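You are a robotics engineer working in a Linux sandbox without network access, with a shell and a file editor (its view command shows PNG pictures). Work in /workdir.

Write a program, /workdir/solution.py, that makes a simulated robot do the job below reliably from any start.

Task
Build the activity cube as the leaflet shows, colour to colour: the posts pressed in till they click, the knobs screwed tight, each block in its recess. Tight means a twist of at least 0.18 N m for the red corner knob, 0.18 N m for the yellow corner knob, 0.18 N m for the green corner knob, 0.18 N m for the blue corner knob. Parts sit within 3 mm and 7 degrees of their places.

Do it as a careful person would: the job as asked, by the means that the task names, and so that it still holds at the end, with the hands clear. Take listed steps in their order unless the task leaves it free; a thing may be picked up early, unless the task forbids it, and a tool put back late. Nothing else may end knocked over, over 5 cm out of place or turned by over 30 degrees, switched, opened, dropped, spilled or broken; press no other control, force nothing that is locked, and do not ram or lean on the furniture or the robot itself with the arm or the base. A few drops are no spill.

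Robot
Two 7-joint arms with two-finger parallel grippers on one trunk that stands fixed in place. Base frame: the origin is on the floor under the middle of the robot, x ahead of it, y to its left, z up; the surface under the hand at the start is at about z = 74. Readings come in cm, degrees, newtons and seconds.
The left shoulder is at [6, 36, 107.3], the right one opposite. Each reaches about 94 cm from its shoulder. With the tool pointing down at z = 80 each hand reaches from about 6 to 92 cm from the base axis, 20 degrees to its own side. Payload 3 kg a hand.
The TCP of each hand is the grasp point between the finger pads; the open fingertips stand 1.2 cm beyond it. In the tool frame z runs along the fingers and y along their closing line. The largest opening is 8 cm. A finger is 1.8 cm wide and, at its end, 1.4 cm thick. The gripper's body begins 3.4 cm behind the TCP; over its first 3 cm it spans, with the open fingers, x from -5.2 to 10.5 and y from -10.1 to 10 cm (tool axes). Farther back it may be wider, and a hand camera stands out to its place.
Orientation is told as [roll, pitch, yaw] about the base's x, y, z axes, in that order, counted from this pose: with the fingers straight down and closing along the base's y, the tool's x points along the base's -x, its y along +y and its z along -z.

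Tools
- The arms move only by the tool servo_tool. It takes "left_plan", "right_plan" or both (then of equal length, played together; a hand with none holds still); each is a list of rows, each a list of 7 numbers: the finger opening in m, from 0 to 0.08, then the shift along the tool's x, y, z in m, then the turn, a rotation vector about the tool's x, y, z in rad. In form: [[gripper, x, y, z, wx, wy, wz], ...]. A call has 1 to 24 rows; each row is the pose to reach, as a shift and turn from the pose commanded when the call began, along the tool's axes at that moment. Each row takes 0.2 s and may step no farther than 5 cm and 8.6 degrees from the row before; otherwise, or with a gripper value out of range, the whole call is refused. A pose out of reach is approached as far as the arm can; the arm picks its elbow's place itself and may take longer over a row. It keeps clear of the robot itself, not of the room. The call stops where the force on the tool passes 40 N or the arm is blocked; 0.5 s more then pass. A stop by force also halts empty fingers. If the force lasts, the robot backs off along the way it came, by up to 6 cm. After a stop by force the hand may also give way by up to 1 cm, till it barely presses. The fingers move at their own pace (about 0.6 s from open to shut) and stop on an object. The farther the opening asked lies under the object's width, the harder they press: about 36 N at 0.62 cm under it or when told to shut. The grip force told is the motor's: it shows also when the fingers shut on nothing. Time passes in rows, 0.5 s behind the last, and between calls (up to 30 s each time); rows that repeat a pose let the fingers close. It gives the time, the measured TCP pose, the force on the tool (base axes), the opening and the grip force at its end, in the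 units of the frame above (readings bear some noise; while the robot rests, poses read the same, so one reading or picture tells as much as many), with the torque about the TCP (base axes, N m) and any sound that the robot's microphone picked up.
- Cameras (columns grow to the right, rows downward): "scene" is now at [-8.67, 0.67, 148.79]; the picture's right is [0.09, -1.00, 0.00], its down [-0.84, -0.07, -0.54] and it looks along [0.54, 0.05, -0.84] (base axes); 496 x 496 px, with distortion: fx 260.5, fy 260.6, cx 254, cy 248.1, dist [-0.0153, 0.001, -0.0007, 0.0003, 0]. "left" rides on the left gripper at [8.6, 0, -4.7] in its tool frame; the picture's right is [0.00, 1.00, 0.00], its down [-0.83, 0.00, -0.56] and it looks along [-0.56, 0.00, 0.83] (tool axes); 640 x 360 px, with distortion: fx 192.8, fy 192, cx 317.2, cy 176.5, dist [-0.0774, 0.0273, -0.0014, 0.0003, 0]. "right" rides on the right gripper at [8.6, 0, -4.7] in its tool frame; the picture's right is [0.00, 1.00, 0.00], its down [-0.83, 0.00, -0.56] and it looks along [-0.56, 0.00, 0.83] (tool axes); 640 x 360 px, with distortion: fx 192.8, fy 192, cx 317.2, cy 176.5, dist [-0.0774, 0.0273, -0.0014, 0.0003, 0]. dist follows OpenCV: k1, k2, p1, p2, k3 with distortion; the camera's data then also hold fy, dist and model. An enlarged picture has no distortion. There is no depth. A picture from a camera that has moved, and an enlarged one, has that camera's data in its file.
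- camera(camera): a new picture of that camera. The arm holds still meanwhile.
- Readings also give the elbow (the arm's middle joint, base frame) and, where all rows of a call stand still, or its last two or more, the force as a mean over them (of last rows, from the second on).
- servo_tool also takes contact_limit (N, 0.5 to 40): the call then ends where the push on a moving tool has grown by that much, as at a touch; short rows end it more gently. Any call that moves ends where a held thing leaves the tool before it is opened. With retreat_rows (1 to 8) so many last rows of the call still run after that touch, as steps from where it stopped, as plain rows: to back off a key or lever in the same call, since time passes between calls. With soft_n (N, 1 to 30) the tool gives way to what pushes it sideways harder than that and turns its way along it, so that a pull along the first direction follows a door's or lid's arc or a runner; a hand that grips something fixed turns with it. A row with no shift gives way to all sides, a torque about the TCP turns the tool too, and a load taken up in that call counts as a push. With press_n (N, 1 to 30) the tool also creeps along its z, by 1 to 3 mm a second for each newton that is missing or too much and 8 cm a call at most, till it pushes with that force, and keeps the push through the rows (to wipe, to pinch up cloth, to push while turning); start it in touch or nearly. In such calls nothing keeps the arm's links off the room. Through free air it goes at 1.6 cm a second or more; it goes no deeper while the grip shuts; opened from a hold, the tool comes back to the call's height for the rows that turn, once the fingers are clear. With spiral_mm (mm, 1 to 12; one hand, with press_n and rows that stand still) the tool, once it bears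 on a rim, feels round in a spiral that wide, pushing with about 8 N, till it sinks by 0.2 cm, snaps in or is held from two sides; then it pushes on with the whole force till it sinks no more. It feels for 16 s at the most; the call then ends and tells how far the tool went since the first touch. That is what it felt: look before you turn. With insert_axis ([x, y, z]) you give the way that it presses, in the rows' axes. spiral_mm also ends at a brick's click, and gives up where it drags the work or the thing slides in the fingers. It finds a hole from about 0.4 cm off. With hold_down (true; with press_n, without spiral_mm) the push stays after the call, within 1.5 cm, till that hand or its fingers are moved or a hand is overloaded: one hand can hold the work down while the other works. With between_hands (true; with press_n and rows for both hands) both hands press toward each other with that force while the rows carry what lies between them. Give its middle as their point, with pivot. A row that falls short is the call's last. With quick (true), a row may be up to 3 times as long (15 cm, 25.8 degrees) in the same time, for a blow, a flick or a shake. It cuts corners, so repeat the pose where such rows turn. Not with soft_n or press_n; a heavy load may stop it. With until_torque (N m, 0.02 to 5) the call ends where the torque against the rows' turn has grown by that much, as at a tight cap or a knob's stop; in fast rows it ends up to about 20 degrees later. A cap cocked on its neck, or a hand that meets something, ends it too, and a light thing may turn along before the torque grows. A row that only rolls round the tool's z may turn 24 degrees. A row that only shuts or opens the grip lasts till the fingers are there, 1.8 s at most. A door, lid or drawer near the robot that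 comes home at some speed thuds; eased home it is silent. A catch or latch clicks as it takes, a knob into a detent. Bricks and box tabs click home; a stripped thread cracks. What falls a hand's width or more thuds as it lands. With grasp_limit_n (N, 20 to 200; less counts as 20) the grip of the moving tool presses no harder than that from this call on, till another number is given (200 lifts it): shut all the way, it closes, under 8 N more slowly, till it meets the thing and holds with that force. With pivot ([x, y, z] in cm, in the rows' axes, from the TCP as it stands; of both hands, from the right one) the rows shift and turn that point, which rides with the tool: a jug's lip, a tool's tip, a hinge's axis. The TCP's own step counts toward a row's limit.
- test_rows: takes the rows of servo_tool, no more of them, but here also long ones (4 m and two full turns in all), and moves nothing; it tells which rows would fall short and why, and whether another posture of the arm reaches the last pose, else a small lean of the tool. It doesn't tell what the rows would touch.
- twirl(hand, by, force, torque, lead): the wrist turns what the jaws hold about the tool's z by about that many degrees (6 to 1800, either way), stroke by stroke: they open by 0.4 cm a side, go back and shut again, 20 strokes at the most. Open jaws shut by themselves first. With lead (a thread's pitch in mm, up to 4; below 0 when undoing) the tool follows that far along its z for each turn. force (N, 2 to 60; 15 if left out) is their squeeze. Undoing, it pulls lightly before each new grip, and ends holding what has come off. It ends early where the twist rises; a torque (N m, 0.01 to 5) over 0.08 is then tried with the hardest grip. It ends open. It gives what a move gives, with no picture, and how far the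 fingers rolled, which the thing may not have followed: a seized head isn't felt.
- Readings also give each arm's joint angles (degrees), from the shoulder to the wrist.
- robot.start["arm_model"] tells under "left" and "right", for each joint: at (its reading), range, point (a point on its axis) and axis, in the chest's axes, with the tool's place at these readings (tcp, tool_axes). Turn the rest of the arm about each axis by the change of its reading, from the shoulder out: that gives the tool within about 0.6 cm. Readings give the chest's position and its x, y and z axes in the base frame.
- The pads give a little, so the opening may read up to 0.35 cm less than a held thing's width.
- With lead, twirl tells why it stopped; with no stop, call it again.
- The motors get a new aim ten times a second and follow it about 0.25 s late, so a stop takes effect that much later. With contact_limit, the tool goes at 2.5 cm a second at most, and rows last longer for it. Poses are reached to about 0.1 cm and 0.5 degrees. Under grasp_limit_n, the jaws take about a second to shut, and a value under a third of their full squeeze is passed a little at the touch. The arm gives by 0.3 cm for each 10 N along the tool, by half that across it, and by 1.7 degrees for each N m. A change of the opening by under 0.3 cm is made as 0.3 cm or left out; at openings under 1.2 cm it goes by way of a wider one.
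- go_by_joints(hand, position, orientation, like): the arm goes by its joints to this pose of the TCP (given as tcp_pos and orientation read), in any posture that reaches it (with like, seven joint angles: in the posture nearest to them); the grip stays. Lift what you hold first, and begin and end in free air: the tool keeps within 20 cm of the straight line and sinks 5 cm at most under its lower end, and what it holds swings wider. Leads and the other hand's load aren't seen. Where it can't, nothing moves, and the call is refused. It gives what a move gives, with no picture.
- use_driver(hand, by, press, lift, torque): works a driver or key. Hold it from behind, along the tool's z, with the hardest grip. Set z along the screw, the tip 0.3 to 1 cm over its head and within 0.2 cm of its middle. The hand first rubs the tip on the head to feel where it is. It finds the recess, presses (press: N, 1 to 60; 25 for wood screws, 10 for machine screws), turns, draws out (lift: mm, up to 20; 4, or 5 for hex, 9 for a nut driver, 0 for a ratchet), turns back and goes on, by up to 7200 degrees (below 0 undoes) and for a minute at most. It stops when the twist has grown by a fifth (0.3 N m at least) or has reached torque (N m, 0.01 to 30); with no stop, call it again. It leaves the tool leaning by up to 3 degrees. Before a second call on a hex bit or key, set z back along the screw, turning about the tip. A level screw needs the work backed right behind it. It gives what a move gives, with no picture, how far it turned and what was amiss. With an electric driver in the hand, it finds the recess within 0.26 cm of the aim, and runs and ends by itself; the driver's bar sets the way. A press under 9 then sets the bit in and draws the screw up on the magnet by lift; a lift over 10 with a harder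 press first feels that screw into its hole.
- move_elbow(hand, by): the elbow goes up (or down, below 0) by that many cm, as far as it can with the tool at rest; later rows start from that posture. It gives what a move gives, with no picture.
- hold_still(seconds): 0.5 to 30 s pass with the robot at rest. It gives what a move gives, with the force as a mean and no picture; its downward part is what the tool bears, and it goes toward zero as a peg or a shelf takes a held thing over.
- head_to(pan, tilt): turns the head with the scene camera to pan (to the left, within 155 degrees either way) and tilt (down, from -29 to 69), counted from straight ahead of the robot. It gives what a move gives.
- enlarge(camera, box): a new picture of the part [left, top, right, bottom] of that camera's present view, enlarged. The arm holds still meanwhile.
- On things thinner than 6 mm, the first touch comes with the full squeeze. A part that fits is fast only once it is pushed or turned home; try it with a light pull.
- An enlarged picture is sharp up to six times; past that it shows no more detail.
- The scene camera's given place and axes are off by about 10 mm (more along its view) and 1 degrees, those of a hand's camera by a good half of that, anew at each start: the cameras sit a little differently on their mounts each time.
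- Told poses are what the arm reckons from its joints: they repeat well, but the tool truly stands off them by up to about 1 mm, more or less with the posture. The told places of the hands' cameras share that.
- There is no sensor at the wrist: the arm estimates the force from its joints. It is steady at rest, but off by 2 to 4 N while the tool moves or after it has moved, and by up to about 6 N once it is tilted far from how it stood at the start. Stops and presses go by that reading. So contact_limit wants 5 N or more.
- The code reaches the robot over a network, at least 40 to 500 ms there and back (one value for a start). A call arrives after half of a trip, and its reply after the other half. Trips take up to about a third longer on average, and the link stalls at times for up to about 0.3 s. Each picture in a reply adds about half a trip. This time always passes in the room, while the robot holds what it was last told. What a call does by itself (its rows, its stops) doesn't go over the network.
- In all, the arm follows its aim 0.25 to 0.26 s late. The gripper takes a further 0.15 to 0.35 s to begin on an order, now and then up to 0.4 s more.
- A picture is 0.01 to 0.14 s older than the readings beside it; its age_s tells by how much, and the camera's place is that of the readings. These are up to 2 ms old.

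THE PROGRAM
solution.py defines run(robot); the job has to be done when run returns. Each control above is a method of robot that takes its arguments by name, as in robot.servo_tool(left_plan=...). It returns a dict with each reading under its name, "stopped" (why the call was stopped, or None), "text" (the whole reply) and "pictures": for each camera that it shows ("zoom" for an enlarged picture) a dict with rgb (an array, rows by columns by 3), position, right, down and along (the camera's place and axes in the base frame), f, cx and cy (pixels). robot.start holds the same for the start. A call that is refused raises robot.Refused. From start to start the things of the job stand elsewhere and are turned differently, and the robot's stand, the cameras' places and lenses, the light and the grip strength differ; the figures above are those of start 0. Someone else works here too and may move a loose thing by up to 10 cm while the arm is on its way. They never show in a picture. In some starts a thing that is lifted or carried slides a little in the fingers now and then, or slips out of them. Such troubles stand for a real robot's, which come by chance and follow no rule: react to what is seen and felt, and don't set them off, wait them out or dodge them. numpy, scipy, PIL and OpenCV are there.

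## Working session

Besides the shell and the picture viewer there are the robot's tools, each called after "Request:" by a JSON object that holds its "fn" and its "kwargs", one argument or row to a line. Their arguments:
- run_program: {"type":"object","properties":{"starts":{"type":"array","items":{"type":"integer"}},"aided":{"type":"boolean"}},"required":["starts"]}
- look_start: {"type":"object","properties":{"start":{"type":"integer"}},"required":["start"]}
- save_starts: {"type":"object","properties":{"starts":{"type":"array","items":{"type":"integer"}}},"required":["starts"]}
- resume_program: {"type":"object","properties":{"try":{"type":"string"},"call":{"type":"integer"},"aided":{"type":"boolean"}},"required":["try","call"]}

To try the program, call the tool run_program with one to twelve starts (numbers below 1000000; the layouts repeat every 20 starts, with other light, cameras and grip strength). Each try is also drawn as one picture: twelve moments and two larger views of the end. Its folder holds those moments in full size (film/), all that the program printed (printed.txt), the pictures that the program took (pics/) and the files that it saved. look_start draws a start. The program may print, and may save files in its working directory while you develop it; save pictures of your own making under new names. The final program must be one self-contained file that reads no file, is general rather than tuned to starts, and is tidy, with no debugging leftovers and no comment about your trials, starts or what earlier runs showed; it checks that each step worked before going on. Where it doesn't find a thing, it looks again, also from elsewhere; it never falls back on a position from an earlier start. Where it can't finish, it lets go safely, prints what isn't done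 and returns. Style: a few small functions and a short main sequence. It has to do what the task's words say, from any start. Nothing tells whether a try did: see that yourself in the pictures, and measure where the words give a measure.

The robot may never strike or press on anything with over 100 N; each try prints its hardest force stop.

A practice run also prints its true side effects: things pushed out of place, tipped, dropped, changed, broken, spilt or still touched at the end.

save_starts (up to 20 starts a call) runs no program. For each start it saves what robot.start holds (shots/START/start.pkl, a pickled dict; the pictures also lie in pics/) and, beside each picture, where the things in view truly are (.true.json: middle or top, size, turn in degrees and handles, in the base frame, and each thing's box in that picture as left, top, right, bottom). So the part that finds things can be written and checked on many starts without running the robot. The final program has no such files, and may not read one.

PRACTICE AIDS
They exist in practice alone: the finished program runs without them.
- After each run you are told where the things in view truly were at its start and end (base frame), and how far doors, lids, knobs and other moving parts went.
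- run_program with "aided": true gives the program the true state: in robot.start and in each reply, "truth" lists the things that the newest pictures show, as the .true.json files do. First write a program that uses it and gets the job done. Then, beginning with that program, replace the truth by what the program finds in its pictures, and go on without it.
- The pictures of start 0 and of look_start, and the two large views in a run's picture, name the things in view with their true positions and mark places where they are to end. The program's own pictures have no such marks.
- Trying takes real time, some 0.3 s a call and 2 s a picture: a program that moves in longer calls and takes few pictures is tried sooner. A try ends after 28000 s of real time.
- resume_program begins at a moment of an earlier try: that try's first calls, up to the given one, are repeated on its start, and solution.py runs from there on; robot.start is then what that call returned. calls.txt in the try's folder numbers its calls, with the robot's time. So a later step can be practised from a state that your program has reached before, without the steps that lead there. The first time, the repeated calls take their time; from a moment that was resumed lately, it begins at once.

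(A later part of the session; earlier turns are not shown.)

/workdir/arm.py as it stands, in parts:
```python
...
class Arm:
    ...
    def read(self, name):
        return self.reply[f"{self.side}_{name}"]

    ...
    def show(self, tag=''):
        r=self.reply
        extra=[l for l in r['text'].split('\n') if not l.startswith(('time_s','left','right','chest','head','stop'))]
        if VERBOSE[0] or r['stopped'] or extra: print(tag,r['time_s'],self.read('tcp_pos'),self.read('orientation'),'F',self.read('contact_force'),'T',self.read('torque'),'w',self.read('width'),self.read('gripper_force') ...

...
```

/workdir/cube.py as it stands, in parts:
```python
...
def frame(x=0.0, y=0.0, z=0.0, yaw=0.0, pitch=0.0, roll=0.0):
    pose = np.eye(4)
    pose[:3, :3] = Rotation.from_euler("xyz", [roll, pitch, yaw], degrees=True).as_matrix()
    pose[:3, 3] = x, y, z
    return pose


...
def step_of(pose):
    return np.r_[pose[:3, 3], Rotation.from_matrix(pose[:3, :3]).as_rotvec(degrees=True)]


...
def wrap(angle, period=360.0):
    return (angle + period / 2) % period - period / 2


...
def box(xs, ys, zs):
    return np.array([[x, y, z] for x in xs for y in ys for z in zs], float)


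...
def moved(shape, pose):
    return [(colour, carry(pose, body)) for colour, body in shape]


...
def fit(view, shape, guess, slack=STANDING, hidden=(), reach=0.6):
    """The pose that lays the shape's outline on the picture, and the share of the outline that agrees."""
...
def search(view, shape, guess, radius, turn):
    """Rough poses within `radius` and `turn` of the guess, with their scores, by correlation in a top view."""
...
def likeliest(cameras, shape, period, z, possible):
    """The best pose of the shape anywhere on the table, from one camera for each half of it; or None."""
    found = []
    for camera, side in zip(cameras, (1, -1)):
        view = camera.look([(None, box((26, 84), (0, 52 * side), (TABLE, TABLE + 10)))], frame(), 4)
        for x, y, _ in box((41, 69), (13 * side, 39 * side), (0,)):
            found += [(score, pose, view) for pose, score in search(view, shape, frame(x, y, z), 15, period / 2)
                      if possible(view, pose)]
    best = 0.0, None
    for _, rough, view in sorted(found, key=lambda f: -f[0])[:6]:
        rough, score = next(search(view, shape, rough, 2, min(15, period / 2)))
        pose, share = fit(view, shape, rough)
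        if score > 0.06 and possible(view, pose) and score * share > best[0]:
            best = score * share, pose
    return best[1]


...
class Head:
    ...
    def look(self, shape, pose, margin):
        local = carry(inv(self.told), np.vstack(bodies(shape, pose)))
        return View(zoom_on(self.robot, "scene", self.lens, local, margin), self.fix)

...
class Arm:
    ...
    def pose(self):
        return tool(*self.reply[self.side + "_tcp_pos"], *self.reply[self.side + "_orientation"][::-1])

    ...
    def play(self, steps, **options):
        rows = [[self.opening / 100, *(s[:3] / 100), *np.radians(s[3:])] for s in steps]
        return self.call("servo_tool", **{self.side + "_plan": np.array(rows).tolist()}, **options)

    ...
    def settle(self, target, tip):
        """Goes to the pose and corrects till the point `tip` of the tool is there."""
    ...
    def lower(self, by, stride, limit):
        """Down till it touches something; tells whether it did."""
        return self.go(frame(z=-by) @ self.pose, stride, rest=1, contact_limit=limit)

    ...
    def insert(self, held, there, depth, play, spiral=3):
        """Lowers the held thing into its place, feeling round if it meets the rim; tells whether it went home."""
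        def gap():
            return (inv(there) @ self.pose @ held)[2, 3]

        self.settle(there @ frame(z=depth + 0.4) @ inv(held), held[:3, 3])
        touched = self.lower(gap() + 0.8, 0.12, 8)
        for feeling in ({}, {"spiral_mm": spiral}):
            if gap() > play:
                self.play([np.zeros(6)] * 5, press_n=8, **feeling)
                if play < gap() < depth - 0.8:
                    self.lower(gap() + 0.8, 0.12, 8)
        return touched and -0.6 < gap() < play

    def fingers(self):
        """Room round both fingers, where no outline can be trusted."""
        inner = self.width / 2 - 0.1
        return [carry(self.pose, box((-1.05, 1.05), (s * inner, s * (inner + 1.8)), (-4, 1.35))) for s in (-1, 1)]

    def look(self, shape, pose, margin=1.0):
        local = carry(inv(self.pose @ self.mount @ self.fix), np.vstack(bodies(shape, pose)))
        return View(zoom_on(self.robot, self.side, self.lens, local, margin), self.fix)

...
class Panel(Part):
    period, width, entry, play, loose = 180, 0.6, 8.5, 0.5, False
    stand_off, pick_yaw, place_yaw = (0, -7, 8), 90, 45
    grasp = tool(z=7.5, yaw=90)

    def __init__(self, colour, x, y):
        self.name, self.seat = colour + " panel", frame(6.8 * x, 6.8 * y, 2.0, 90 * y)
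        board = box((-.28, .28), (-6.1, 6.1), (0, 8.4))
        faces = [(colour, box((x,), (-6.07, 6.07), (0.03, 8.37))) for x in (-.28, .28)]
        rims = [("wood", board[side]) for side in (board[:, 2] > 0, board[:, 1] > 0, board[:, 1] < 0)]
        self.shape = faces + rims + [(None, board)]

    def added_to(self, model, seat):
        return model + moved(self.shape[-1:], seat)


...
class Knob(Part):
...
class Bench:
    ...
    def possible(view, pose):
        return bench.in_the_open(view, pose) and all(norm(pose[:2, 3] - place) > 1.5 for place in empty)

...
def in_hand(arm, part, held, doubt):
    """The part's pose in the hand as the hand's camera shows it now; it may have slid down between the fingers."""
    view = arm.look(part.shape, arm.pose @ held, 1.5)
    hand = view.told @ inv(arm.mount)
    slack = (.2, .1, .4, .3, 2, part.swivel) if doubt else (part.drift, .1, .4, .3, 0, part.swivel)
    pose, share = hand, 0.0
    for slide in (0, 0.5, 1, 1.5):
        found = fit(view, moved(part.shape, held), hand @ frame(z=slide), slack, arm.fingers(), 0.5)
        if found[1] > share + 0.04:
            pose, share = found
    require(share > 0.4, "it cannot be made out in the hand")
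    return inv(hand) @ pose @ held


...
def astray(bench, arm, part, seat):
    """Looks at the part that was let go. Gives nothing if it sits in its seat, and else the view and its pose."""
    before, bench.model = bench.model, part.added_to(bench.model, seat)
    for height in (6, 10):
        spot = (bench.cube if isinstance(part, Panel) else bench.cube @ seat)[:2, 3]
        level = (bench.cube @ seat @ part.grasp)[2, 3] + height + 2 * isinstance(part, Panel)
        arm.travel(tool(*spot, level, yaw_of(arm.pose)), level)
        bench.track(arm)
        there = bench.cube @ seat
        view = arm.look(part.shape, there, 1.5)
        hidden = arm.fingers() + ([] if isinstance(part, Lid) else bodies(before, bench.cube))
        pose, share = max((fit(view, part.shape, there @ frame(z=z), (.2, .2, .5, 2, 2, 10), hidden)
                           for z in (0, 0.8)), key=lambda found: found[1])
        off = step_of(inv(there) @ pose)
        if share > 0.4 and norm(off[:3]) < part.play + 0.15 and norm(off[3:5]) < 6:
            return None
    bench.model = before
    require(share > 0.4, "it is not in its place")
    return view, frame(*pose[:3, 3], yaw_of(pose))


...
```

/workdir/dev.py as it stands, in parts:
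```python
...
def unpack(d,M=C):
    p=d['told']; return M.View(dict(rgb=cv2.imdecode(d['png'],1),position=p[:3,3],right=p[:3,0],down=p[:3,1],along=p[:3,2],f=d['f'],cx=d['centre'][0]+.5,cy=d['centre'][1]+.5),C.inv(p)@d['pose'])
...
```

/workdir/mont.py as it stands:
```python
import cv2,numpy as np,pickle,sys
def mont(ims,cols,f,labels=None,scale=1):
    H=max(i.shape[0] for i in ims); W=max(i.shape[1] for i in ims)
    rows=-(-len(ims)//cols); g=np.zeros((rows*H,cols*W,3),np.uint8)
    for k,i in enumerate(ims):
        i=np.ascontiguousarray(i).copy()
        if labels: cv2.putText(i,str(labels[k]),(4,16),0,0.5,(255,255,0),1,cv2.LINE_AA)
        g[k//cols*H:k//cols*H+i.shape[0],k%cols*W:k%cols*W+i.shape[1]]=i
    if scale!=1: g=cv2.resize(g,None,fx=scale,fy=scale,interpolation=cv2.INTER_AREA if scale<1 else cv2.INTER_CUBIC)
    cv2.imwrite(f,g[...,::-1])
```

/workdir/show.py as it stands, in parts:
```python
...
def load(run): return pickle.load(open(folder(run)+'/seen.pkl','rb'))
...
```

```bash
cd /workdir && cat dev.py && cat faults.py && cat show.py && cat lg.sh && ls runs && cat my/rescore.py
```

```text
"""logging wrapper"""
import sys,pickle,time,os,cv2,numpy as np
sys.path.insert(0,'/workdir')
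import cube as C
np.set_printoptions(suppress=True,precision=2,linewidth=200)
LOG=[];SEEN=[];T=[0]
def log(*a): LOG.append('%4d '%T[0]+' '.join(str(x) for x in a))
def wrap(owner,name,after):
    f=getattr(owner,name)
    def g(*a,**k):
        r=f(*a,**k); after(r,sys._getframe(1),*a,**k); return r
    setattr(owner,name,g)
_call=C.Arm.call
def call(self,name,**k):
    try: return _call(self,name,**k)
    finally:
        r=self.reply; T[0]=r['time_s']
        extra=[l for l in r['text'].split('\n') if not l.startswith(('time_s','left','right','chest','head','stop'))]
        opt={a:b for a,b in k.items() if 'plan' not in a and a!='hand'}
        st=(r['stopped'] or '').replace('the force on the tool changed by as much as was asked','TOUCH').replace('; the commanded pose is now the measured one','')
        if 'TOUCH' in st: st=st[:st.index('TOUCH')+5]
        line=(self.side[0],name[:5],opt or '',r[self.side+'_tcp_pos'],r[self.side+'_orientation'],'F',r[self.side+'_contact_force'],'w',self.width,st[:200],extra or '')
        log('!' if (st and 'TOUCH' not in st) or extra else ('.' if opt else ' '),*line)
C.Arm.call=call
def after_fit(r,fr,view,shape,guess,slack=None,hidden=(),reach=None):
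    who=fr.f_code.co_name
    while who in('seek','<genexpr>'): fr=fr.f_back; who=fr.f_code.co_name
    if who in('calibrate',): return
    log('  fit',who,len(SEEN),C.step_of(r[0])[[0,1,2,5]] if who!='in_hand' else '','d',C.step_of(C.inv(guess)@r[0]),round(r[1],2))
    SEEN.append(dict(who=who,view=pack(view),shape=shape,guess=guess,pose=r[0],hidden=list(hidden),slack=slack,share=r[1],part=PART[0]))
PACK={}
def pack(v):
    if not hasattr(v,'packed'): v.packed=dict(png=cv2.imencode('.jpg',v.rgb.astype(np.uint8),[cv2.IMWRITE_JPEG_QUALITY,97,cv2.IMWRITE_JPEG_SAMPLING_FACTOR,cv2.IMWRITE_JPEG_SAMPLING_FACTOR_444])[1],told=v.told,pose=v.pose,f=v.f,centre=v.centre)
    return v.packed
def unpack(d,M=C):
    p=d['told']; return M.View(dict(rgb=cv2.imdecode(d['png'],1),position=p[:3,3],right=p[:3,0],down=p[:3,1],along=p[:3,2],f=d['f'],cx=d['centre'][0]+.5,cy=d['centre'][1]+.5),C.inv(p)@d['pose'])
PART=['']
N=[0];STATES=[];MARK=False
def freeze(b):
    r=b.left.robot
    for o in (b.left,b.right,b.head): o.robot=None
    keep=[a.reply for a in b.arms]
    for a in b.arms: a.reply={k:v for k,v in a.reply.items() if k!='pictures'}
    try: return pickle.dumps(b)
    finally:
        for o in (b.left,b.right,b.head): o.robot=r
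        for a,k in zip(b.arms,keep): a.reply=k
class Counter:
    def __init__(s,r): s._r=r
    def __getattr__(s,n):
        v=getattr(s._r,n)
        if n in('start','Refused') or not callable(v): return v
        def g(*a,**k): N[0]+=1; return v(*a,**k)
        return g
def resumed(folder,index):
    """main that goes on from a saved state"""
    st=pickle.load(open(folder+'/states.pkl','rb'))[index]
    def main(robot):
        b=pickle.loads(st['bench'])
        for o in (b.left,b.right,b.head): o.robot=robot
        N[0]=st['call']
        names=[p.name for p in C.PARTS]
        C.build(b,C.PARTS[names.index(st['part']):])
    return main
def hook():
    wrap(C,'fit',after_fit)
    wrap(C,'astray',lambda r,fr,b,a,p,s: log('=  astray' if r else '   sits',p.name,C.step_of(C.inv(SEEN[-2]['guess'])@max(SEEN[-2:],key=lambda e:e['share'])['pose']),round(max(e['share'] for e in SEEN[-2:]),2)))
    wrap(C,'in_hand',lambda r,fr,a,p,h,d: log('=  held',p.name,C.step_of(r@C.inv(h)),d))
    wrap(C,'lift_between',lambda r,fr,s: log('   lift',round(r,2)))
    wrap(C,'likeliest',lambda r,fr,c,*a: log('   likeliest',type(c[0]).__name__,None if r is None else C.step_of(r)[[0,1,5]]))
    wrap(C.Arm,'calibrate',lambda r,fr,s,*a: log('=  calib',s.side,C.step_of(s.fix),C.step_of(r)))
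    wrap(C.Arm,'insert',lambda r,fr,a,h,t,*_: log('=  insert',PART[0],r,C.step_of(C.inv(t)@a.pose@h)))
    f=C.install
    def install(b,p):
        PART[0]=p.name; b.right.play([np.zeros(6)]) if MARK else None; log('= ',p.name,'call',N[0])
        STATES.append(dict(call=N[0],part=p.name,bench=freeze(b))); return f(b,p)
    C.install=install
    C.print=lambda *a: (log('!!',*a),print('%d'%T[0],PART[0],*a))
def run(robot,main=None):
    hook(); t=time.process_time()
    try: (main or C.run)(Counter(robot))
    finally:
        print('cpu',round(time.process_time()-t))
        open('log.txt','w').write('\n'.join(LOG)+'\n'); pickle.dump(SEEN,open('seen.pkl','wb')); pickle.dump(STATES,open('states.pkl','wb'))
"""fault injection for the recovery paths"""
import sys; sys.path.insert(0,'/workdir')
import numpy as np, collections, cube as C, dev
def run(robot):
    n=collections.Counter(); P=dev.PART
    place=C.place
    def bad_place(b,a,p,h):
        n['place',p.name]+=1; k=n['place',p.name]
        if k==1 and p.name in('green post','purple panel','lid','green knob','green block'):
            a.travel(C.frame(z=8)@b.cube@p.seat@C.inv(h) if False else C.tool(*b.cube[:2,3],C.CLEAR+p.grasp[2,3]),C.CLEAR+p.grasp[2,3])
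            raise C.Setback('INJECTED')
        if k==1 and p.name in('blue block','red block'):
            ins=a.insert
            a.insert=lambda held,there,d,pl,sp: ins(held,there@C.frame(.0,.7,.8),0,.5)
            try: return place(b,a,p,h)
            finally: del a.insert
        if k==1 and p.name in('yellow post','teal panel','yellow block'):
            ins=a.insert
            def off(held,there,d,pl,sp):
                del a.insert
                return ins(held,there@C.frame(.9,.5,0),d,pl,sp)
            a.insert=off
        return place(b,a,p,h)
    C.place=bad_place
    lk=C.likeliest
    def blind(cams,*a):
        if isinstance(cams[0],C.Head) and P[0] in('blue post','pink panel','lid','blue knob','red knob','yellow block','red block'): return None
        return lk(cams,*a)
    C.likeliest=blind
    call=C.Arm.call
    def early(self,name,**k):
        if name=='twirl' and P[0]=='yellow knob' and not n['tw']:
            n['tw']=1; k['by']=500; call(self,name,**k); return 'twist'
        return call(self,name,**k)
    C.Arm.call=early
    dev.run(robot)
"""python show.py RUN[_START] idx idx ... -> my/a.png"""
import sys,glob,pickle,cv2,numpy as np
sys.path.insert(0,'/workdir')
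import cube as C, dev
from mont import mont
def folder(run):
    a=str(run).split('_'); return glob.glob(f'/workdir/runs/{int(a[0]):03d}_start'+(a[1] if len(a)>1 else '*'))[0]
def load(run): return pickle.load(open(folder(run)+'/seen.pkl','rb'))
def draw(view,shape,pose,hidden=()):
    im=view.rgb.astype(np.uint8).copy(); m=C.trace(view,shape,pose,.12,hidden)
    if len(m)==0: return im
    at=view.project(C.carry(pose,m[:,:3]))[0]; e=np.abs(C.misfit(view,m,pose)); close=.03+view.project(pose[:3,3])[1]/view.f
    for a,k,x in zip(at,m,e): cv2.circle(im,tuple(np.int32(a*8)),8,(255,255,255) if k[7] and x<close else ((0,255,255) if k[7] else (0,0,0)),-1,cv2.LINE_AA,3)
    return im
if __name__=='__main__':
    S=load(sys.argv[1]); I=[int(a) for a in sys.argv[2:]]
    ims=[draw(dev.unpack(S[i]['view']),S[i]['shape'],S[i]['pose'],S[i]['hidden']) for i in I]
    mont(ims,2 if len(I) in(2,4) else 3,'/workdir/my/a.png',[f"{i} {S[i]['who']} {S[i]['part']} {S[i]['share']:.2f}" for i in I],scale=1 if len(I)<5 else .75)
#!/bin/bash
# compact summary of a run folder
for d in "$@"; do echo "## $d $(tail -1 $d/log.txt | cut -c1-5)s"; python - "$d" <<'P'
import sys,re
L=open(sys.argv[1]+'/log.txt').read().split('\n'); part=''; out=[]; roll=0
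for l in L:
    m=re.match(r' *(\d+) =  (.*) call (\d+)',l)
    if m: part=m.group(2); continue
    t=l[:4].strip()
    if ' !! ' in l: out.append(f'{t} {part}: {l[8:130]}')
    elif '=  held ' in l:
        v=[float(x) for x in re.search(r'\[(.*)\]',l).group(1).split()]
        if abs(v[2])>.2 or 'True' in l: out.append(f'{t} {part} held {v}')
    elif ' insert ' in l and 'False' in l: out.append(l[:120])
    elif 'astray' in l and ' = ' in l: out.append(l[:120])
    elif 'spiral_mm' in l: out.append(f'{t} {part} spiral {l[l.rfind("[")-1:] if "went" in l else ""}')
    elif "'press_n': 8}" in l: out.append(f'{t} {part} press')
    elif 'snap' in l: out.append('snap '+(re.search(r"\{'(.*?)\}",l) or [0,'?'])[1][-2:])
    elif ' twirl ' in l:
        roll+=float(re.search(r'rolled: ([-0-9.]+)',l).group(1))
        if 'twist' in l: out.append(f'tight {roll:.0f}'); roll=0
    elif re.match(r' *\d+ ! ',l): out.append(f'{t} {part}: '+l[l.find(' w ')+1:][:150])
    elif 'lift' in l and 'panel' not in part and 'post' not in part and abs(float(l.split()[-1]))>.2: out.append(f'{t} {part} {l[5:].strip()}')
    elif 'likeliest' in l and ('None' in l or 'Arm' in l): out.append(f'{t} {part} {l[5:].strip()}')
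print('; '.join(out))
P
done
002_start1
003_start0
004_start0
005_start0
006_start0
006_start9
007_start9
008_start9
009_start1
010_start1
011_start1
012_start1
013_start1
014_start1
015_start1
016_start1
017_start9
018_start2
018_start9
019_start2
019_start3
020_start0
020_start1
020_start3
020_start4
020_start5
020_start6
020_start7
020_start8
021_start0
022_start0
023_start20
023_start21
023_start23
024_start20
024_start25
024_start28
024_start29
import sys; sys.path.insert(0,'/workdir')
import numpy as np, cube as C, dev, show, collections, pickle
R=collections.defaultdict(list)
for run in sys.argv[1:]:
    S=show.load(run)
    for i,e in enumerate(S):
        if e['who'] in ('survey',): continue
        v=dev.unpack(e['view'])
        p,s=C.fit(v,e['shape'],e['guess'],e['slack'] if e['slack'] is not None else C.STANDING,e['hidden'],0.5 if e['who']=='in_hand' else 0.6)
        R[e['who'],e['part'].split()[-1] if e['part'] else ''].append((round(s,2),run,i))
for k in sorted(R):
    a=sorted(R[k]); s=[x[0] for x in a]
    print(k,len(a),'pct',np.percentile(s,[10,25,50,75,100]).round(2),'low',a[:6])
```

```bash
cd /workdir && ./lg.sh runs/024_start20 runs/024_start29 | cut -c1-3000; grep -n "blue knob" runs/024_start20/log.txt | head; 
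```

```text
## runs/024_start20  781 s
81 blue post likeliest Head None; 81 blue post likeliest Head None; 81 blue post likeliest Arm [ 47.06 -28.     3.72]; snap 17; 164 green post: Setback: INJECTED; snap 22; 236 yellow post press; 253 yellow post spiral  [0.16, 0.19, -0.1]'];  253 =  insert yellow post False [ 0.13  0.24  1.08  0.25  0.3  -1.11]; 260 yellow post held [0.11, -0.01, -0.18, 0.12, 2.93, 0.01]; snap 12; snap 17; 317 pink panel likeliest Head None; 317 pink panel likeliest Head None; 317 pink panel likeliest Arm [ 40.66 -17.69   0.51]; 407 teal panel press; 417 teal panel spiral  [0.38, 0.02, -0.61]'];  417 =  insert teal panel False [0.47 0.1  7.78 1.1  0.13 1.65]; 422 teal panel held [-0.18, 0.0, -0.12, -0.05, -4.77, -0.03]; 495 purple panel: Setback: INJECTED; 629 lid likeliest Head None; 629 lid likeliest Head None; 629 lid likeliest Arm [47.13 33.49 -1.57]; 668 lid: Setback: INJECTED; 679 lid likeliest Head None; 679 lid likeliest Head None; 679 lid likeliest Arm [47.28 33.4  -1.57]; 726 blue knob likeliest Head None; 726 blue knob likeliest Head None; 726 blue knob likeliest Arm [ 33.64  42.52 -28.84]; 737 blue knob likeliest Head None; 737 blue knob likeliest Arm None; 737 blue knob: Setback: it is not to be seen; 737 blue knob likeliest Head None; 737 blue knob likeliest Head None; 737 blue knob likeliest Arm [ 33.69  42.32 -11.32]; 748 blue knob likeliest Head None; 748 blue knob likeliest Arm None; 748 blue knob: Setback: it is not to be seen; 748 blue knob likeliest Head None; 748 blue knob likeliest Head None; 748 blue knob likeliest Arm [ 33.67  42.51 -45.28]; 759 blue knob likeliest Head None; 759 blue knob likeliest Arm None; 759 blue knob: Setback: it is not to be seen; 759 blue knob likeliest Head None; 759 blue knob likeliest Head None; 759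 blue knob likeliest Arm [ 33.66  42.5  -45.75]; 770 blue knob likeliest Head None; 770 blue knob likeliest Arm None; 770 blue knob: Setback: it is not to be seen; 770 blue knob likeliest Head None; 770 blue knob likeliest Head None; 770 blue knob likeliest Arm [ 33.68  42.56 -45.96]; 781 blue knob likeliest Head None; 781 blue knob likeliest Arm None; 781 blue knob: Setback: it is not to be seen; 781 blue knob: Stopped, as it is not to be seen. Not done: blue knob, green knob, yellow knob, red knob, yellow block, green block, blue 
## runs/024_start29  983 s
114 blue post likeliest Head None; 114 blue post likeliest Head None; 114 blue post likeliest Arm [ 68.03 -28.08   1.61]; snap 26; 209 green post: Setback: INJECTED; snap 22; 301 yellow post press; 318 yellow post spiral  [-0.19, -0.17, -0.1]'];  318 =  insert yellow post False [-0.02 -0.18  1.16 -0.36 -0.8  -1.18]; 325 yellow post held [0.04, -0.0, -0.12, -0.04, 0.79, -0.0]; 337 yellow post press; 340 yellow post spiral  [-0.02, -0.13, -0.85]']; snap 17; snap 26; 404 pink panel likeliest Head None; 404 pink panel likeliest Head None; 404 pink panel likeliest Arm [ 62.1  -13.4  -26.31]; 417 pink panel likeliest Head None; 417 pink panel likeliest Arm [ 58.52 -25.91 -38.35]; 423 pink panel: Setback: it is not to be seen; 431 pink panel likeliest Head None; 431 pink panel likeliest Head None; 431 pink panel likeliest Arm [ 61.45 -13.45 -31.49]; 445 pink panel likeliest Head None; 445 pink panel likeliest Arm [ 60.76 -23.11 -40.2 ]; 476 pink panel held [0.02, 0.08, 0.46, -0.01, 0.0, 0.12];  502 =  insert pink panel False [-0.03  0.14 -0.45 -0.    0.01 -0.09]; 509 pink panel held [-0.08, -0.01, 0.07, -0.0, 0.51, 0.12];  538 =  insert pink panel False [-0.08  0.05 -0.46 -0.11  0.01  0.25]; 629 teal panel press; 647 teal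 panel spiral  [0.66, -0.34, -8.43]']; 656 teal panel: Setback: it is not in its place; 694 teal panel likeliest Arm [69.49 -5.09 -9.8 ]; 722 teal panel likeliest Arm [72.02 12.25 72.53]; 732 teal panel: Setback: it is not to be seen; 776 teal panel likeliest Arm [ 68.8   -5.89 -10.41]; 802 teal panel likeliest Arm [71.73 12.37 71.81]; 811 teal panel: Setback: it is not to be seen; 854 teal panel likeliest Arm [ 68.8   -5.89 -10.36]; 884 teal panel likeliest Arm [71.68 12.37 73.09]; 893 teal panel: Setback: it is not to be seen; 936 teal panel likeliest Arm [70.56 -3.95 -8.55]; 966 teal panel likeliest Arm [68.7  16.09 20.3 ]; 973 teal panel: Setback: it is not to be seen; 976 teal panel: Stopped, as it is not to be seen. Not done: teal panel, purple panel, orange panel, lid, blue knob, green knob, yellow kno
632: 721 =  blue knob call 432
668: 737 =  blue knob call 445
701: 748 =  blue knob call 455
734: 759 =  blue knob call 465
767: 770 =  blue knob call 475
800: 781 !! Stopped, as it is not to be seen. Not done: blue knob, green knob, yellow knob, red knob, yellow block, green block, blue block, red block
```

```bash
cd /workdir && awk '/=  blue knob call/{f=1} f{print} /=  green knob call/{exit}' runs/024_start20/log.txt | grep -E 'fit|likeliest|!!|= ' | head -60 | cut -c1-200
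```

```text
 721 =  blue knob call 432
 726    likeliest Head None
 726    likeliest Head None
 726   fit likeliest 224 [ 33.64  42.52  74.4  -28.84] d [-0.01  0.12  0.    0.    0.   -6.34] 0.28
 726   fit likeliest 225 [ 40.8 -34.   74.4 -37.5] d [ 0. -0.  0.  0.  0. -0.] 0.0
 726   fit likeliest 226 [ 33.64  42.53  74.4  -44.87] d [-0.04  0.13  0.    0.    0.   -7.37] 0.28
 726   fit likeliest 227 [ 33.64  42.52  74.4  -28.84] d [-0.01  0.12  0.    0.    0.   -6.34] 0.28
 726   fit likeliest 228 [ 37.4 -28.4  74.4 -37.5] d [ 0. -0.  0.  0.  0. -0.] 0.0
 726   fit likeliest 229 [ 37.4 -28.2  74.4 -37.5] d [ 0. -0.  0.  0.  0. -0.] 0.0
 726    likeliest Arm [ 33.64  42.52 -28.84]
 731   fit locate 230 [ 33.27  43.71  74.4  133.47] d [-0.07 -0.22  0.    0.    0.   27.3 ] 0.27
 731   fit locate 231 [33.21 43.67 74.4  87.22] d [-0.05 -0.17  0.    0.    0.   -5.44] 0.27
 731   fit locate 232 [ 33.21  43.67  74.4  131.92] d [-0.13 -0.13  0.    0.    0.   12.26] 0.27
 731   fit locate 233 [32.89 42.41 74.4  86.52] d [0.65 0.43 0.   0.   0.   2.86] 0.37
 731   fit locate 234 [32.87 42.37 74.4  76.4 ] d [0.49 0.57 0.   0.   0.   6.24] 0.32
 731   fit locate 235 [33.27 42.36 74.4  91.86] d [ 0.64 -0.11  0.    0.    0.   -5.3 ] 0.22
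 731   fit locate 236 [33.23 44.25 74.4  87.68] d [ -1.54  -0.79   0.     0.     0.   -18.48] 0.17
 731   fit locate 237 [32.04 45.52 74.4  92.66] d [-0.  0.  0.  0.  0.  0.] 0.0
 731   fit locate 238 [ 32.04  45.52  74.4  119.66] d [ 0.  0.  0.  0.  0. -0.] 0.0
 737    likeliest Head None
 737   fit likeliest 239 [ 40.8 -34.   74.4 -37.5] d [ 0. -0.  0.  0.  0. -0.] 0.0
 737   fit likeliest 240 [ 33.67  42.32  74.4  -44.65] d [ 0.1  -0.02  0.    0.    0.   -7.15] 0.28
 737   fit likeliest 241 [ 33.67  42.52  74.4  -19.8 ] d [0.01 0.14 0.   0.   0.   2.7 ] 0.28
 737   fit likeliest 242 [ 86.  -32.6  74.4  -7.5] d [ 0.  0.  0.  0.  0. -0.] 0.0
 737   fit likeliest 243 [ 37.6 -27.6  74.4  -7.5] d [ 0.  0.  0.  0.  0. -0.] 0.0
 737   fit likeliest 244 [ 37.6 -27.6  74.4 -15. ] d [ 0.  0.  0.  0.  0. -0.] 0.0
 737    likeliest Arm None
 737 !! Setback: it is not to be seen
 737 =  blue knob call 445
 737    likeliest Head None
 737    likeliest Head None
 737   fit likeliest 245 [ 33.69  42.32  74.4  -11.24] d [ 0.11 -0.04  0.    0.    0.   11.26] 0.33
 737   fit likeliest 246 [ 40.8 -34.   74.4 -37.5] d [ 0. -0.  0.  0.  0. -0.] 0.0
 737   fit likeliest 247 [ 33.67  42.32  74.4  -45.75] d [ 0.1  -0.02  0.    0.    0.   -8.25] 0.28
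 737   fit likeliest 248 [ 33.69  42.32  74.4  -11.32] d [ 0.11 -0.04  0.    0.    0.   11.18] 0.33
 737   fit likeliest 249 [ 86.  -36.6  74.4  -7.5] d [ 0.  0.  0.  0.  0. -0.] 0.0
 737   fit likeliest 250 [ 86.  -53.2  74.4 -37.5] d [ 0. -0.  0.  0.  0. -0.] 0.0
 737    likeliest Arm [ 33.69  42.32 -11.32]
 742   fit locate 251 [33.38 43.67 74.4  43.32] d [ -0.22   0.22   0.     0.     0.   -12.86] 0.32
 742   fit locate 252 [33.88 43.65 74.4  43.74] d [ 0.09 -0.18  0.    0.    0.    1.07] 0.25
 742   fit locate 253 [33.48 43.74 74.4  65.01] d [-0.06  0.2   0.    0.    0.   -4.66] 0.2
 742   fit locate 254 [33.35 42.39 74.4  43.72] d [  0.48   0.48   0.     0.     0.   -12.45] 0.32
 742   fit locate 255 [33.35 42.38 74.4  43.62] d [0.35 0.58 0.   0.   0.   0.94] 0.32
 742   fit locate 256 [33.85 42.28 74.4  71.6 ] d [ 0.65 -0.15  0.    0.    0.    1.93] 0.26
 742   fit locate 257 [35.09 45.32 74.4  78.68] d [0. 0. 0. 0. 0. 0.] 0.0
 742   fit locate 258 [35.09 45.32 74.4  65.18] d [ 0.  0.  0.  0.  0. -0.] 0.0
 742   fit locate 259 [35.09 45.32 74.4  92.18] d [0. 0. 0. 0. 0. 0.] 0.0
 748    likeliest Head None
 748   fit likeliest 260 [ 40.8 -34.   74.4 -37.5] d [ 0. -0.  0.  0.  0. -0.] 0.0
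 748   fit likeliest 261 [ 33.68  42.52  74.4  -24.07] d [ 0.03  0.14  0.    0.    0.   -1.57] 0.22
 748   fit likeliest 262 [ 33.69  42.53  74.4  -44.94] d [-0.01  0.16  0.    0.    0.   -7.44] 0.28
 748   fit likeliest 263 [ 86.  -32.   74.4  -7.5] d [ 0.  0.  0.  0.  0. -0.] 0.0
 748   fit likeliest 264 [ 32.6 -28.2  74.4 -22.5] d [-0.  0.  0.  0.  0.  0.] 0.0
 748   fit likeliest 265 [ 32.6 -28.2  74.4   0. ] d [0. 0. 0. 0. 0. 0.] 0.0
 748    likeliest Arm None
 748 !! Setback: it is not to be seen
 748 =  blue knob call 455
 748    likeliest Head None
 748    likeliest Head None
 748   fit likeliest 266 [ 33.67  42.51  74.4  -26.48] d [ 0.02  0.12  0.    0.    0.   -3.98] 0.22
```

```bash
cd /workdir && python show.py 24_20 224 225 && python - <<'P'
import show, dev, cube as C, numpy as np
S=show.load('24_20')
v=dev.unpack(S[225]['view'])
k=C.Knob('blue')
for x,y,_ in C.box((41,69),(-13,-39),(0,)):
    print([(C.step_of(p)[:2].round(1).tolist(),round(float(s),3)) for p,s in C.search(v,k.shape,C.frame(x,y,C.TRAY),15,22.5)])
print(v.pose[:3,3], v.f)
P
grep -i -A3 "knob" runs/024_start20/*.txt | grep -v log.txt | head -20 | cut -c1-300
```

```text
[([51.6, 2.0], 0.007), ([50.6, 0.2], 0.002), ([32.8, -27.8], 0.0)]
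[([40.8, -34.0], 0.465), ([33.2, -28.2], 0.0), ([36.4, -27.0], 0.0)]
[([64.8, -4.6], 0.04), ([66.4, -3.2], 0.04), ([76.6, -3.0], 0.0)]
[([84.0, -32.4], 0.0), ([84.0, -52.8], 0.0), ([84.0, -30.0], 0.0)]
[ 33.57 -45.03 109.06] 220.4
--
--
--
--
--
--
runs/024_start20/printed.txt:737 blue knob Setback: it is not to be seen
runs/024_start20/printed.txt:748 blue knob Setback: it is not to be seen
runs/024_start20/printed.txt:759 blue knob Setback: it is not to be seen
runs/024_start20/printed.txt:770 blue knob Setback: it is not to be seen
runs/024_start20/printed.txt:781 blue knob Setback: it is not to be seen
runs/024_start20/printed.txt:781 blue knob Stopped, as it is not to be seen. Not done: blue knob, green knob, yellow knob, red knob, yellow block, green block, blue block, red block
runs/024_start20/printed.txt-cpu 38
```

View /workdir/my/a.png

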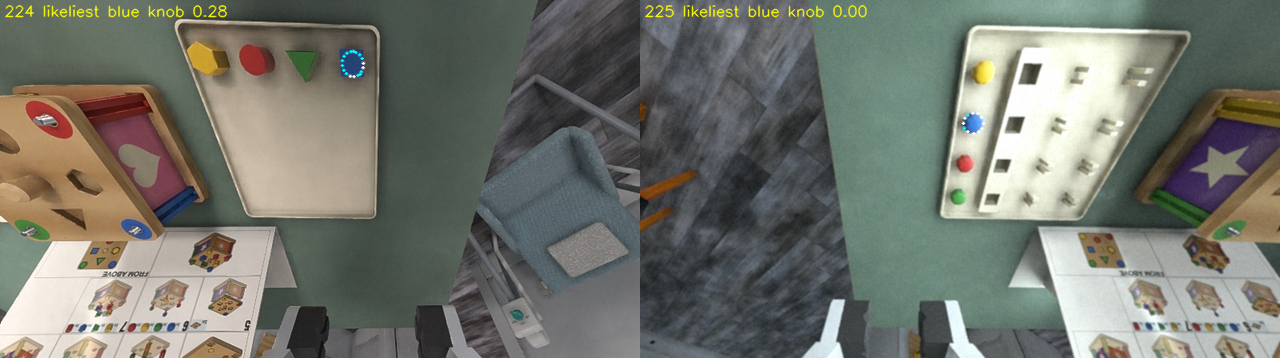

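```bash
cd /workdir && grep -h -E " sits |=  astray" runs/02[34]_*/log.txt | sed 's/^ *[0-9]* *//' | sort -k3,3 -k2,2 | cut -c1-120; echo; grep -h "=  insert" runs/02[34]_*/log.txt | sed 's/^ *[0-9]* *=  insert//' | sort -k2,2 | awk '{print}' | cut -c1-90 | grep -v post | grep -v knob
```

```text
sits lid [ 0.    0.01 -0.01 -0.09  0.16 -0.01] 0.98
sits lid [ 0.   -0.   -0.8  -0.02  0.06 -0.01] 0.99
sits lid [ 0.   -0.   -0.81 -0.    0.07 -0.01] 0.97
sits lid [-0.    0.    0.01 -0.03  0.07  0.  ] 0.98
sits lid [-0.    0.   -0.   -0.02 -0.08 -0.  ] 0.98
sits lid [-0.    0.01 -0.79 -0.05  0.02 -0.  ] 0.99
sits blue block [ -0.09   0.06   0.4    2.11  -0.7  -17.61] 0.63
sits blue block [-0.05 -0.02 -0.71 -0.01  0.07  0.33] 1.0
sits blue block [-0.05 -0.07 -0.71 -0.03  0.04 -0.14] 1.0
sits blue block [-0.1  -0.03 -0.69  0.12  0.11 -0.58] 1.0
sits green block [ 0.01 -0.03 -0.67 -0.29  0.25 -0.11] 0.94
sits green block [ 0.02 -0.08  0.07 -0.06 -0.29 -0.32] 0.72
sits green block [ 0.07 -0.07 -0.71 -0.13  0.01 -0.15] 0.97
sits green block [-0.02 -0.07  0.04 -0.25  0.12  0.03] 0.98
sits green block [-0.06 -0.05 -0.7  -0.08  0.08 -0.23] 0.97
sits red block [-0.18 -0.04 -0.62  0.04 -0.79 -7.48] 1.0
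sits red block [-0.19  0.02 -0.6   0.08 -0.08 -6.74] 0.99
sits red block [-0.23 -0.03 -0.61  0.24  0.12  7.62] 0.97
sits yellow block [-0.04 -0.04  0.08  0.28  0.27  0.17] 0.99
sits yellow block [-0.09 -0.05  0.05  0.36  0.07 -0.07] 1.0
sits yellow block [-0.12 -0.   -0.73  0.08 -0.2  -0.28] 1.0
sits yellow block [-0.12 -0.06 -0.73  0.08  0.02 -0.02] 0.98
sits yellow block [-0.12 -0.07 -0.73 -0.02 -0.01 -0.02] 0.99
=  astray blue block [ -0.05   0.1    0.48  -2.31   0.23 -19.1 ] 0.52
sits orange panel [ 0.02 -0.23 -0.74 -1.27  0.32  0.72] 0.97
sits orange panel [ 0.04 -0.1  -0.06  0.42  0.26 -0.25] 0.93
sits orange panel [ 0.04 -0.11  0.04  0.39  0.26 -0.23] 0.8
sits orange panel [ 0.05 -0.15 -0.84  0.69 -0.04 -0.79] 0.86
sits orange panel [ 0.07 -0.08 -0.79  0.13  0.12 -0.08] 0.93
sits orange panel [-0.02 -0.23  0.07 -1.16  0.4   0.58] 0.96
sits pink panel [-0.01 -0.09 -0.73 -1.14  0.1   0.59] 0.68
sits pink panel [-0.01 -0.09 -0.76 -1.08  0.45  0.43] 0.77
sits pink panel [-0.04 -0.03 -0.07 -0.58 -0.05  0.54] 0.9
sits pink panel [-0.04 -0.05 -0.07 -0.29  0.11 -0.07] 0.93
sits pink panel [-0.04 -0.1  -0.79 -0.91  0.44  0.65] 0.75
sits pink panel [-0.05 -0.04 -0.1  -0.49 -0.06  0.28] 0.66
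sits pink panel [-0.07 -0.05 -0.08 -0.45  0.46  0.38] 0.78
sits purple panel [ 0.01 -0.05 -0.04  0.6  -0.19  0.21] 0.76
sits purple panel [ 0.02 -0.   -0.1  -0.1   0.21  0.01] 0.96
sits purple panel [ 0.06 -0.06 -0.11  0.02 -0.23 -0.14] 0.75
sits purple panel [ 0.08 -0.11 -0.9  -0.62 -0.63 -0.36] 0.85
sits purple panel [-0.01 -0.08 -0.78  0.29  0.01  0.26] 0.67
sits purple panel [-0.01 -0.09 -0.81  0.41 -0.11  0.25] 0.74
sits teal panel [ 0.   -0.05 -0.05 -0.6  -0.33 -0.07] 0.95
sits teal panel [ 0.   -0.19 -0.77 -0.99 -0.5  -0.61] 0.97
sits teal panel [ 0.02 -0.23  0.01 -0.95 -0.41 -0.4 ] 0.97
sits teal panel [ 0.04 -0.15 -0.81 -0.72 -0.35 -0.39] 0.98
sits teal panel [ 0.05 -0.12 -0.76 -0.98 -0.91 -0.45] 0.75
sits teal panel [ 0.06 -0.1  -0.08 -0.59 -0.43  0.21] 0.94
=  astray red block [-0.07 -0.16  0.62  4.89 -4.32  0.6 ] 0.56

 lid True [ 0.   -0.03 -0.06  0.07 -0.   -0.13]
 lid True [ 0.01 -0.03 -0.02 -0.16  0.2  -0.03]
 lid True [ 0.01 -0.04 -0.01 -0.04  0.3  -0.01]
 lid True [ 0.04  0.07 -0.01  0.09  0.1   0.12]
 lid True [ 0.04 -0.02 -0.05  0.16  0.2  -0.07]
 lid True [ 0.06 -0.07  0.02  0.04  0.1   0.05]
 lid True [ 0.08 -0.   -0.04  0.13 -0.1  -0.01]
 lid True [-0.02 -0.02 -0.05 -0.14  0.   -0.27]
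 lid True [-0.04  0.01 -0.04  0.17 -0.   -0.18]
 blue block True [ 0.02  0.07  0.03  0.01 -0.2  -0.14]
 blue block True [ 0.04 -0.04  0.06 -0.08  0.    0.38]
 blue block True [-0.01 -0.01 -0.07  0.06 -0.   -0.07]
 blue block True [-0.04  0.2  -0.05  0.11 -0.1  -0.72]
 blue block True [-0.06  0.03  0.01  0.04 -0.3  -0.09]
 green block True [ 0.01  0.03  0.01 -0.01 -0.12 -0.01]
 green block True [-0.01  0.05 -0.   -0.3   0.01 -0.38]
 green block True [-0.01 -0.04 -0.03 -0.1  -0.07  0.19]
 green block True [-0.02  0.06 -0.04  0.1   0.08 -0.29]
 green block True [-0.03  0.11 -0.06  0.2  -0.13  0.07]
 green block True [-0.03 -0.04  0.19 -0.   -0.23 -0.56]
 green block True [-0.05  0.04 -0.03 -0.1   0.11  0.3 ]
 red block True [ 0.03 -0.02 -0.03 -0.15  0.1   0.09]
 red block True [-0.02  0.01  0.03 -0.09 -0.1   0.19]
 red block True [-0.02  0.1  -0.02 -0.1   0.1  -0.03]
 red block True [-0.12  0.02  0.04  0.06 -0.2  -0.08]
 red block True [-0.13  0.03 -0.02 -0.04 -0.   -0.03]
 yellow block False [-0.38  0.48  0.7   0.08 -0.   -0.74]
 yellow block False [-0.69  0.47  0.73  0.08 -0.5   0.41]
 yellow block True [ 0.06  0.04 -0.03  0.03 -0.13  0.25]
 yellow block True [-0.    0.05 -0.02  0.22  0.1   0.15]
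 yellow block True [-0.05 -0.04  0.04  0.32 -0.   -0.34]
 yellow block True [-0.09 -0.08 -0.    0.28 -0.19  0.39]
 yellow block True [-0.24  0.27 -0.    0.72  0.9  -0.03]
 orange panel True [ 0.03 -0.02  0.22  0.1  -0.35  0.02]
 orange panel True [-0.    0.02 -0.08 -0.   -0.18 -0.35]
 orange panel True [-0.01  0.03 -0.05  0.1   0.22  0.08]
 orange panel True [-0.02  0.09 -0.07  0.2   0.09 -0.25]
 orange panel True [-0.02 -0.01 -0.04 -0.1  -0.12  0.05]
 orange panel True [-0.04  0.07 -0.05 -0.2   0.1   0.08]
 pink panel False [-0.03  0.14 -0.45 -0.    0.01 -0.09]
 pink panel False [-0.08  0.05 -0.46 -0.11  0.01  0.25]
 pink panel True [-0.01  0.03 -0.08  0.2   0.06  0.13]
 pink panel True [-0.01  0.05 -0.08  0.1  -0.32  0.09]
 pink panel True [-0.02  0.08 -0.1  -0.   -0.25 -0.14]
 pink panel True [-0.02 -0.   -0.04  0.2   0.14 -0.27]
 pink panel True [-0.06  0.03 -0.08  0.   -0.03  0.21]
 pink panel True [-0.06 -0.01 -0.35 -0.11  0.09  0.27]
 pink panel True [-0.06 -0.02 -0.06 -0.3  -0.05 -0.14]
 purple panel True [ 0.02  0.03 -0.03 -0.1  -0.04 -0.07]
 purple panel True [ 0.03  0.02 -0.02  0.1   0.18  0.1 ]
 purple panel True [ 0.03 -0.05 -0.1   0.    0.06 -0.14]
 purple panel True [ 0.05  0.02 -0.03 -0.1  -0.35 -0.05]
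 purple panel True [-0.03 -0.01 -0.05 -0.   -0.11 -0.14]
 purple panel True [-0.04  0.05 -0.1  -0.1   0.11  0.16]
 purple panel True [-0.05  0.03 -0.08  0.1   0.07  0.11]
 purple panel True [-0.08  0.09 -0.07  0.2   0.23 -0.11]
 purple panel True [0.05 0.02 0.27 0.1  0.37 0.36]
 teal panel False [ 0.1   0.05  1.44 -0.2  -0.3   1.71]
 teal panel False [ 0.25 -0.82  7.9   1.48 -0.01  0.41]
 teal panel False [ 0.29 -0.13  7.8   1.    0.27  1.36]
 teal panel False [ 0.39 -0.17  7.32  0.7  -0.06  4.3 ]
 teal panel False [0.47 0.1  7.78 1.1  0.13 1.65]
 teal panel True [ 0.01  0.06 -0.01  0.07  0.07 -0.04]
 teal panel True [ 0.02  0.09 -0.58 -2.7   0.43  0.  ]
 teal panel True [ 0.02 -0.03 -0.29 -0.39 -0.17  0.06]
 teal panel True [ 0.1  -0.08 -0.1  -0.1  -0.14  0.33]
 teal panel True [ 1.16 -1.34 -0.01 -7.17 -3.28 -2.21]
 teal panel True [-0.    0.02 -0.03 -0.    0.15 -0.14]
 teal panel True [-0.02  0.02 -0.07  0.1  -0.01  0.11]
```

```bash
cd /workdir && cp cube.py my/cube_v2.py && python - <<'P'
s=open('cube.py').read()
def rep(a,b):
    global s
    assert s.count(a)==1,(s.count(a),a)
    s=s.replace(a,b)
rep('''            found += [(score, pose, view) for pose, score in search(view, shape, frame(x, y, z), 15, period / 2)
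                      if possible(view, pose)]
    best = 0.0, None
    for _, rough, view in sorted(found, key=lambda f: -f[0])[:6]:
        rough, score = next(search(view, shape, rough, 2, min(15, period / 2)))
        pose, share = fit(view, shape, rough)
        if score > 0.06 and possible(view, pose) and score * share > best[0]:
            best = score * share, pose
    return best[1]
''','''            found += [(score, pose, camera) for pose, score in search(view, shape, frame(x, y, z), 15, period / 2)
                      if score > 0.04 and possible(view, pose)]
    best = 0.0, None
    for score, rough, camera in sorted(found, key=lambda f: -f[0])[:6]:
        if score > best[0]:
            view = camera.look(shape, rough, 4)
            rough, score = next(search(view, shape, rough, 2, min(15, period / 2)))
            pose, share = fit(view, shape, rough)
            if score > 0.06 and possible(view, pose) and score * share > best[0]:
                best = score * share, pose
    return best[1]
''')
rep('''        def gap():
            return (inv(there) @ self.pose @ held)[2, 3]

        self.settle(there @ frame(z=depth + 0.4) @ inv(held), held[:3, 3])
        touched = self.lower(gap() + 0.8, 0.12, 8)
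        for feeling in ({}, {"spiral_mm": spiral}):
            if gap() > play:
                self.play([np.zeros(6)] * 5, press_n=8, **feeling)
                if play < gap() < depth - 0.8:
                    self.lower(gap() + 0.8, 0.12, 8)
        return touched and -0.6 < gap() < play
''','''        def gap():
            return (inv(there) @ self.pose @ held)[2, 3]

        self.settle(there @ frame(z=depth + 0.4) @ inv(held), held[:3, 3])
        touched = self.lower(gap() + 1.3, 0.12, 8)
        for feeling in ({}, {"spiral_mm": spiral}):
            if gap() > play:
                self.play([np.zeros(6)] * 5, press_n=8, **feeling)
                if play < gap() < depth - 0.8:
                    self.lower(gap() + 1.3, 0.12, 8)
        return touched and -0.9 < gap() < play and norm((inv(there) @ self.pose @ held)[:2, 3]) < 0.55
''')
rep('''    slack = (.2, .1, .4, .3, 2, part.swivel) if doubt else (part.drift, .1, .4, .3, 0, part.swivel)
    pose, share = hand, 0.0
    for slide in (0, 0.5, 1, 1.5):
        found = fit(view, moved(part.shape, held), hand @ frame(z=slide), slack, arm.fingers(), 0.5)
        if found[1] > share + 0.04:
            pose, share = found
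    require''','''    pose, share = hand, 0.0
    for slack in [(part.drift, .1, .4, .3, 0, part.swivel), (.2, .1, .4, .3, 2, part.swivel)][doubt:]:
        for slide in (0, 0.5, 1, 1.5) if share < 0.55 else ():
            found = fit(view, moved(part.shape, held), hand @ frame(z=slide), slack, arm.fingers(), 0.5)
            if found[1] > share + 0.04:
                pose, share = found
    require''')
rep('''        if share > 0.4 and norm(off[:3]) < part.play + 0.15 and norm(off[3:5]) < 6:
''','''        if share > 0.45 and np.all(np.abs([*off[:5], wrap(off[5], part.period)]) < (.4, .4, .3, 4, 4, 7)):
''')
rep("period, width, entry, play, loose = 180, 0.6, 8.5, 0.5, False","period, width, entry, play, loose = 180, 0.6, 8.5, 0.7, False")
open('cube.py','w').write(s)
P
cat > solution.py <<'E'
import sys; sys.path.insert(0,'/workdir')
from dev import run
E
sed -i "s|wrap(C,'astray',lambda r,fr,b,a,p,s: log('=  astray' if r else '   sits',p.name,C.step_of(C.inv(SEEN\[-2\]\['guess'\])@max|wrap(C,'astray',lambda r,fr,b,a,p,s: log('=  astray' if r else '   sits',p.name,C.step_of(C.inv(b.cube@s)@max|" dev.py; grep -n astray dev.py | cut -c1-220; python -c "import dev"
```

```text
67:    wrap(C,'astray',lambda r,fr,b,a,p,s: log('=  astray' if r else '   sits',p.name,C.step_of(C.inv(b.cube@s)@max(SEEN[-2:],key=lambda e:e['share'])['pose']),round(max(e['share'] for e in SEEN[-2:]),2)))
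```

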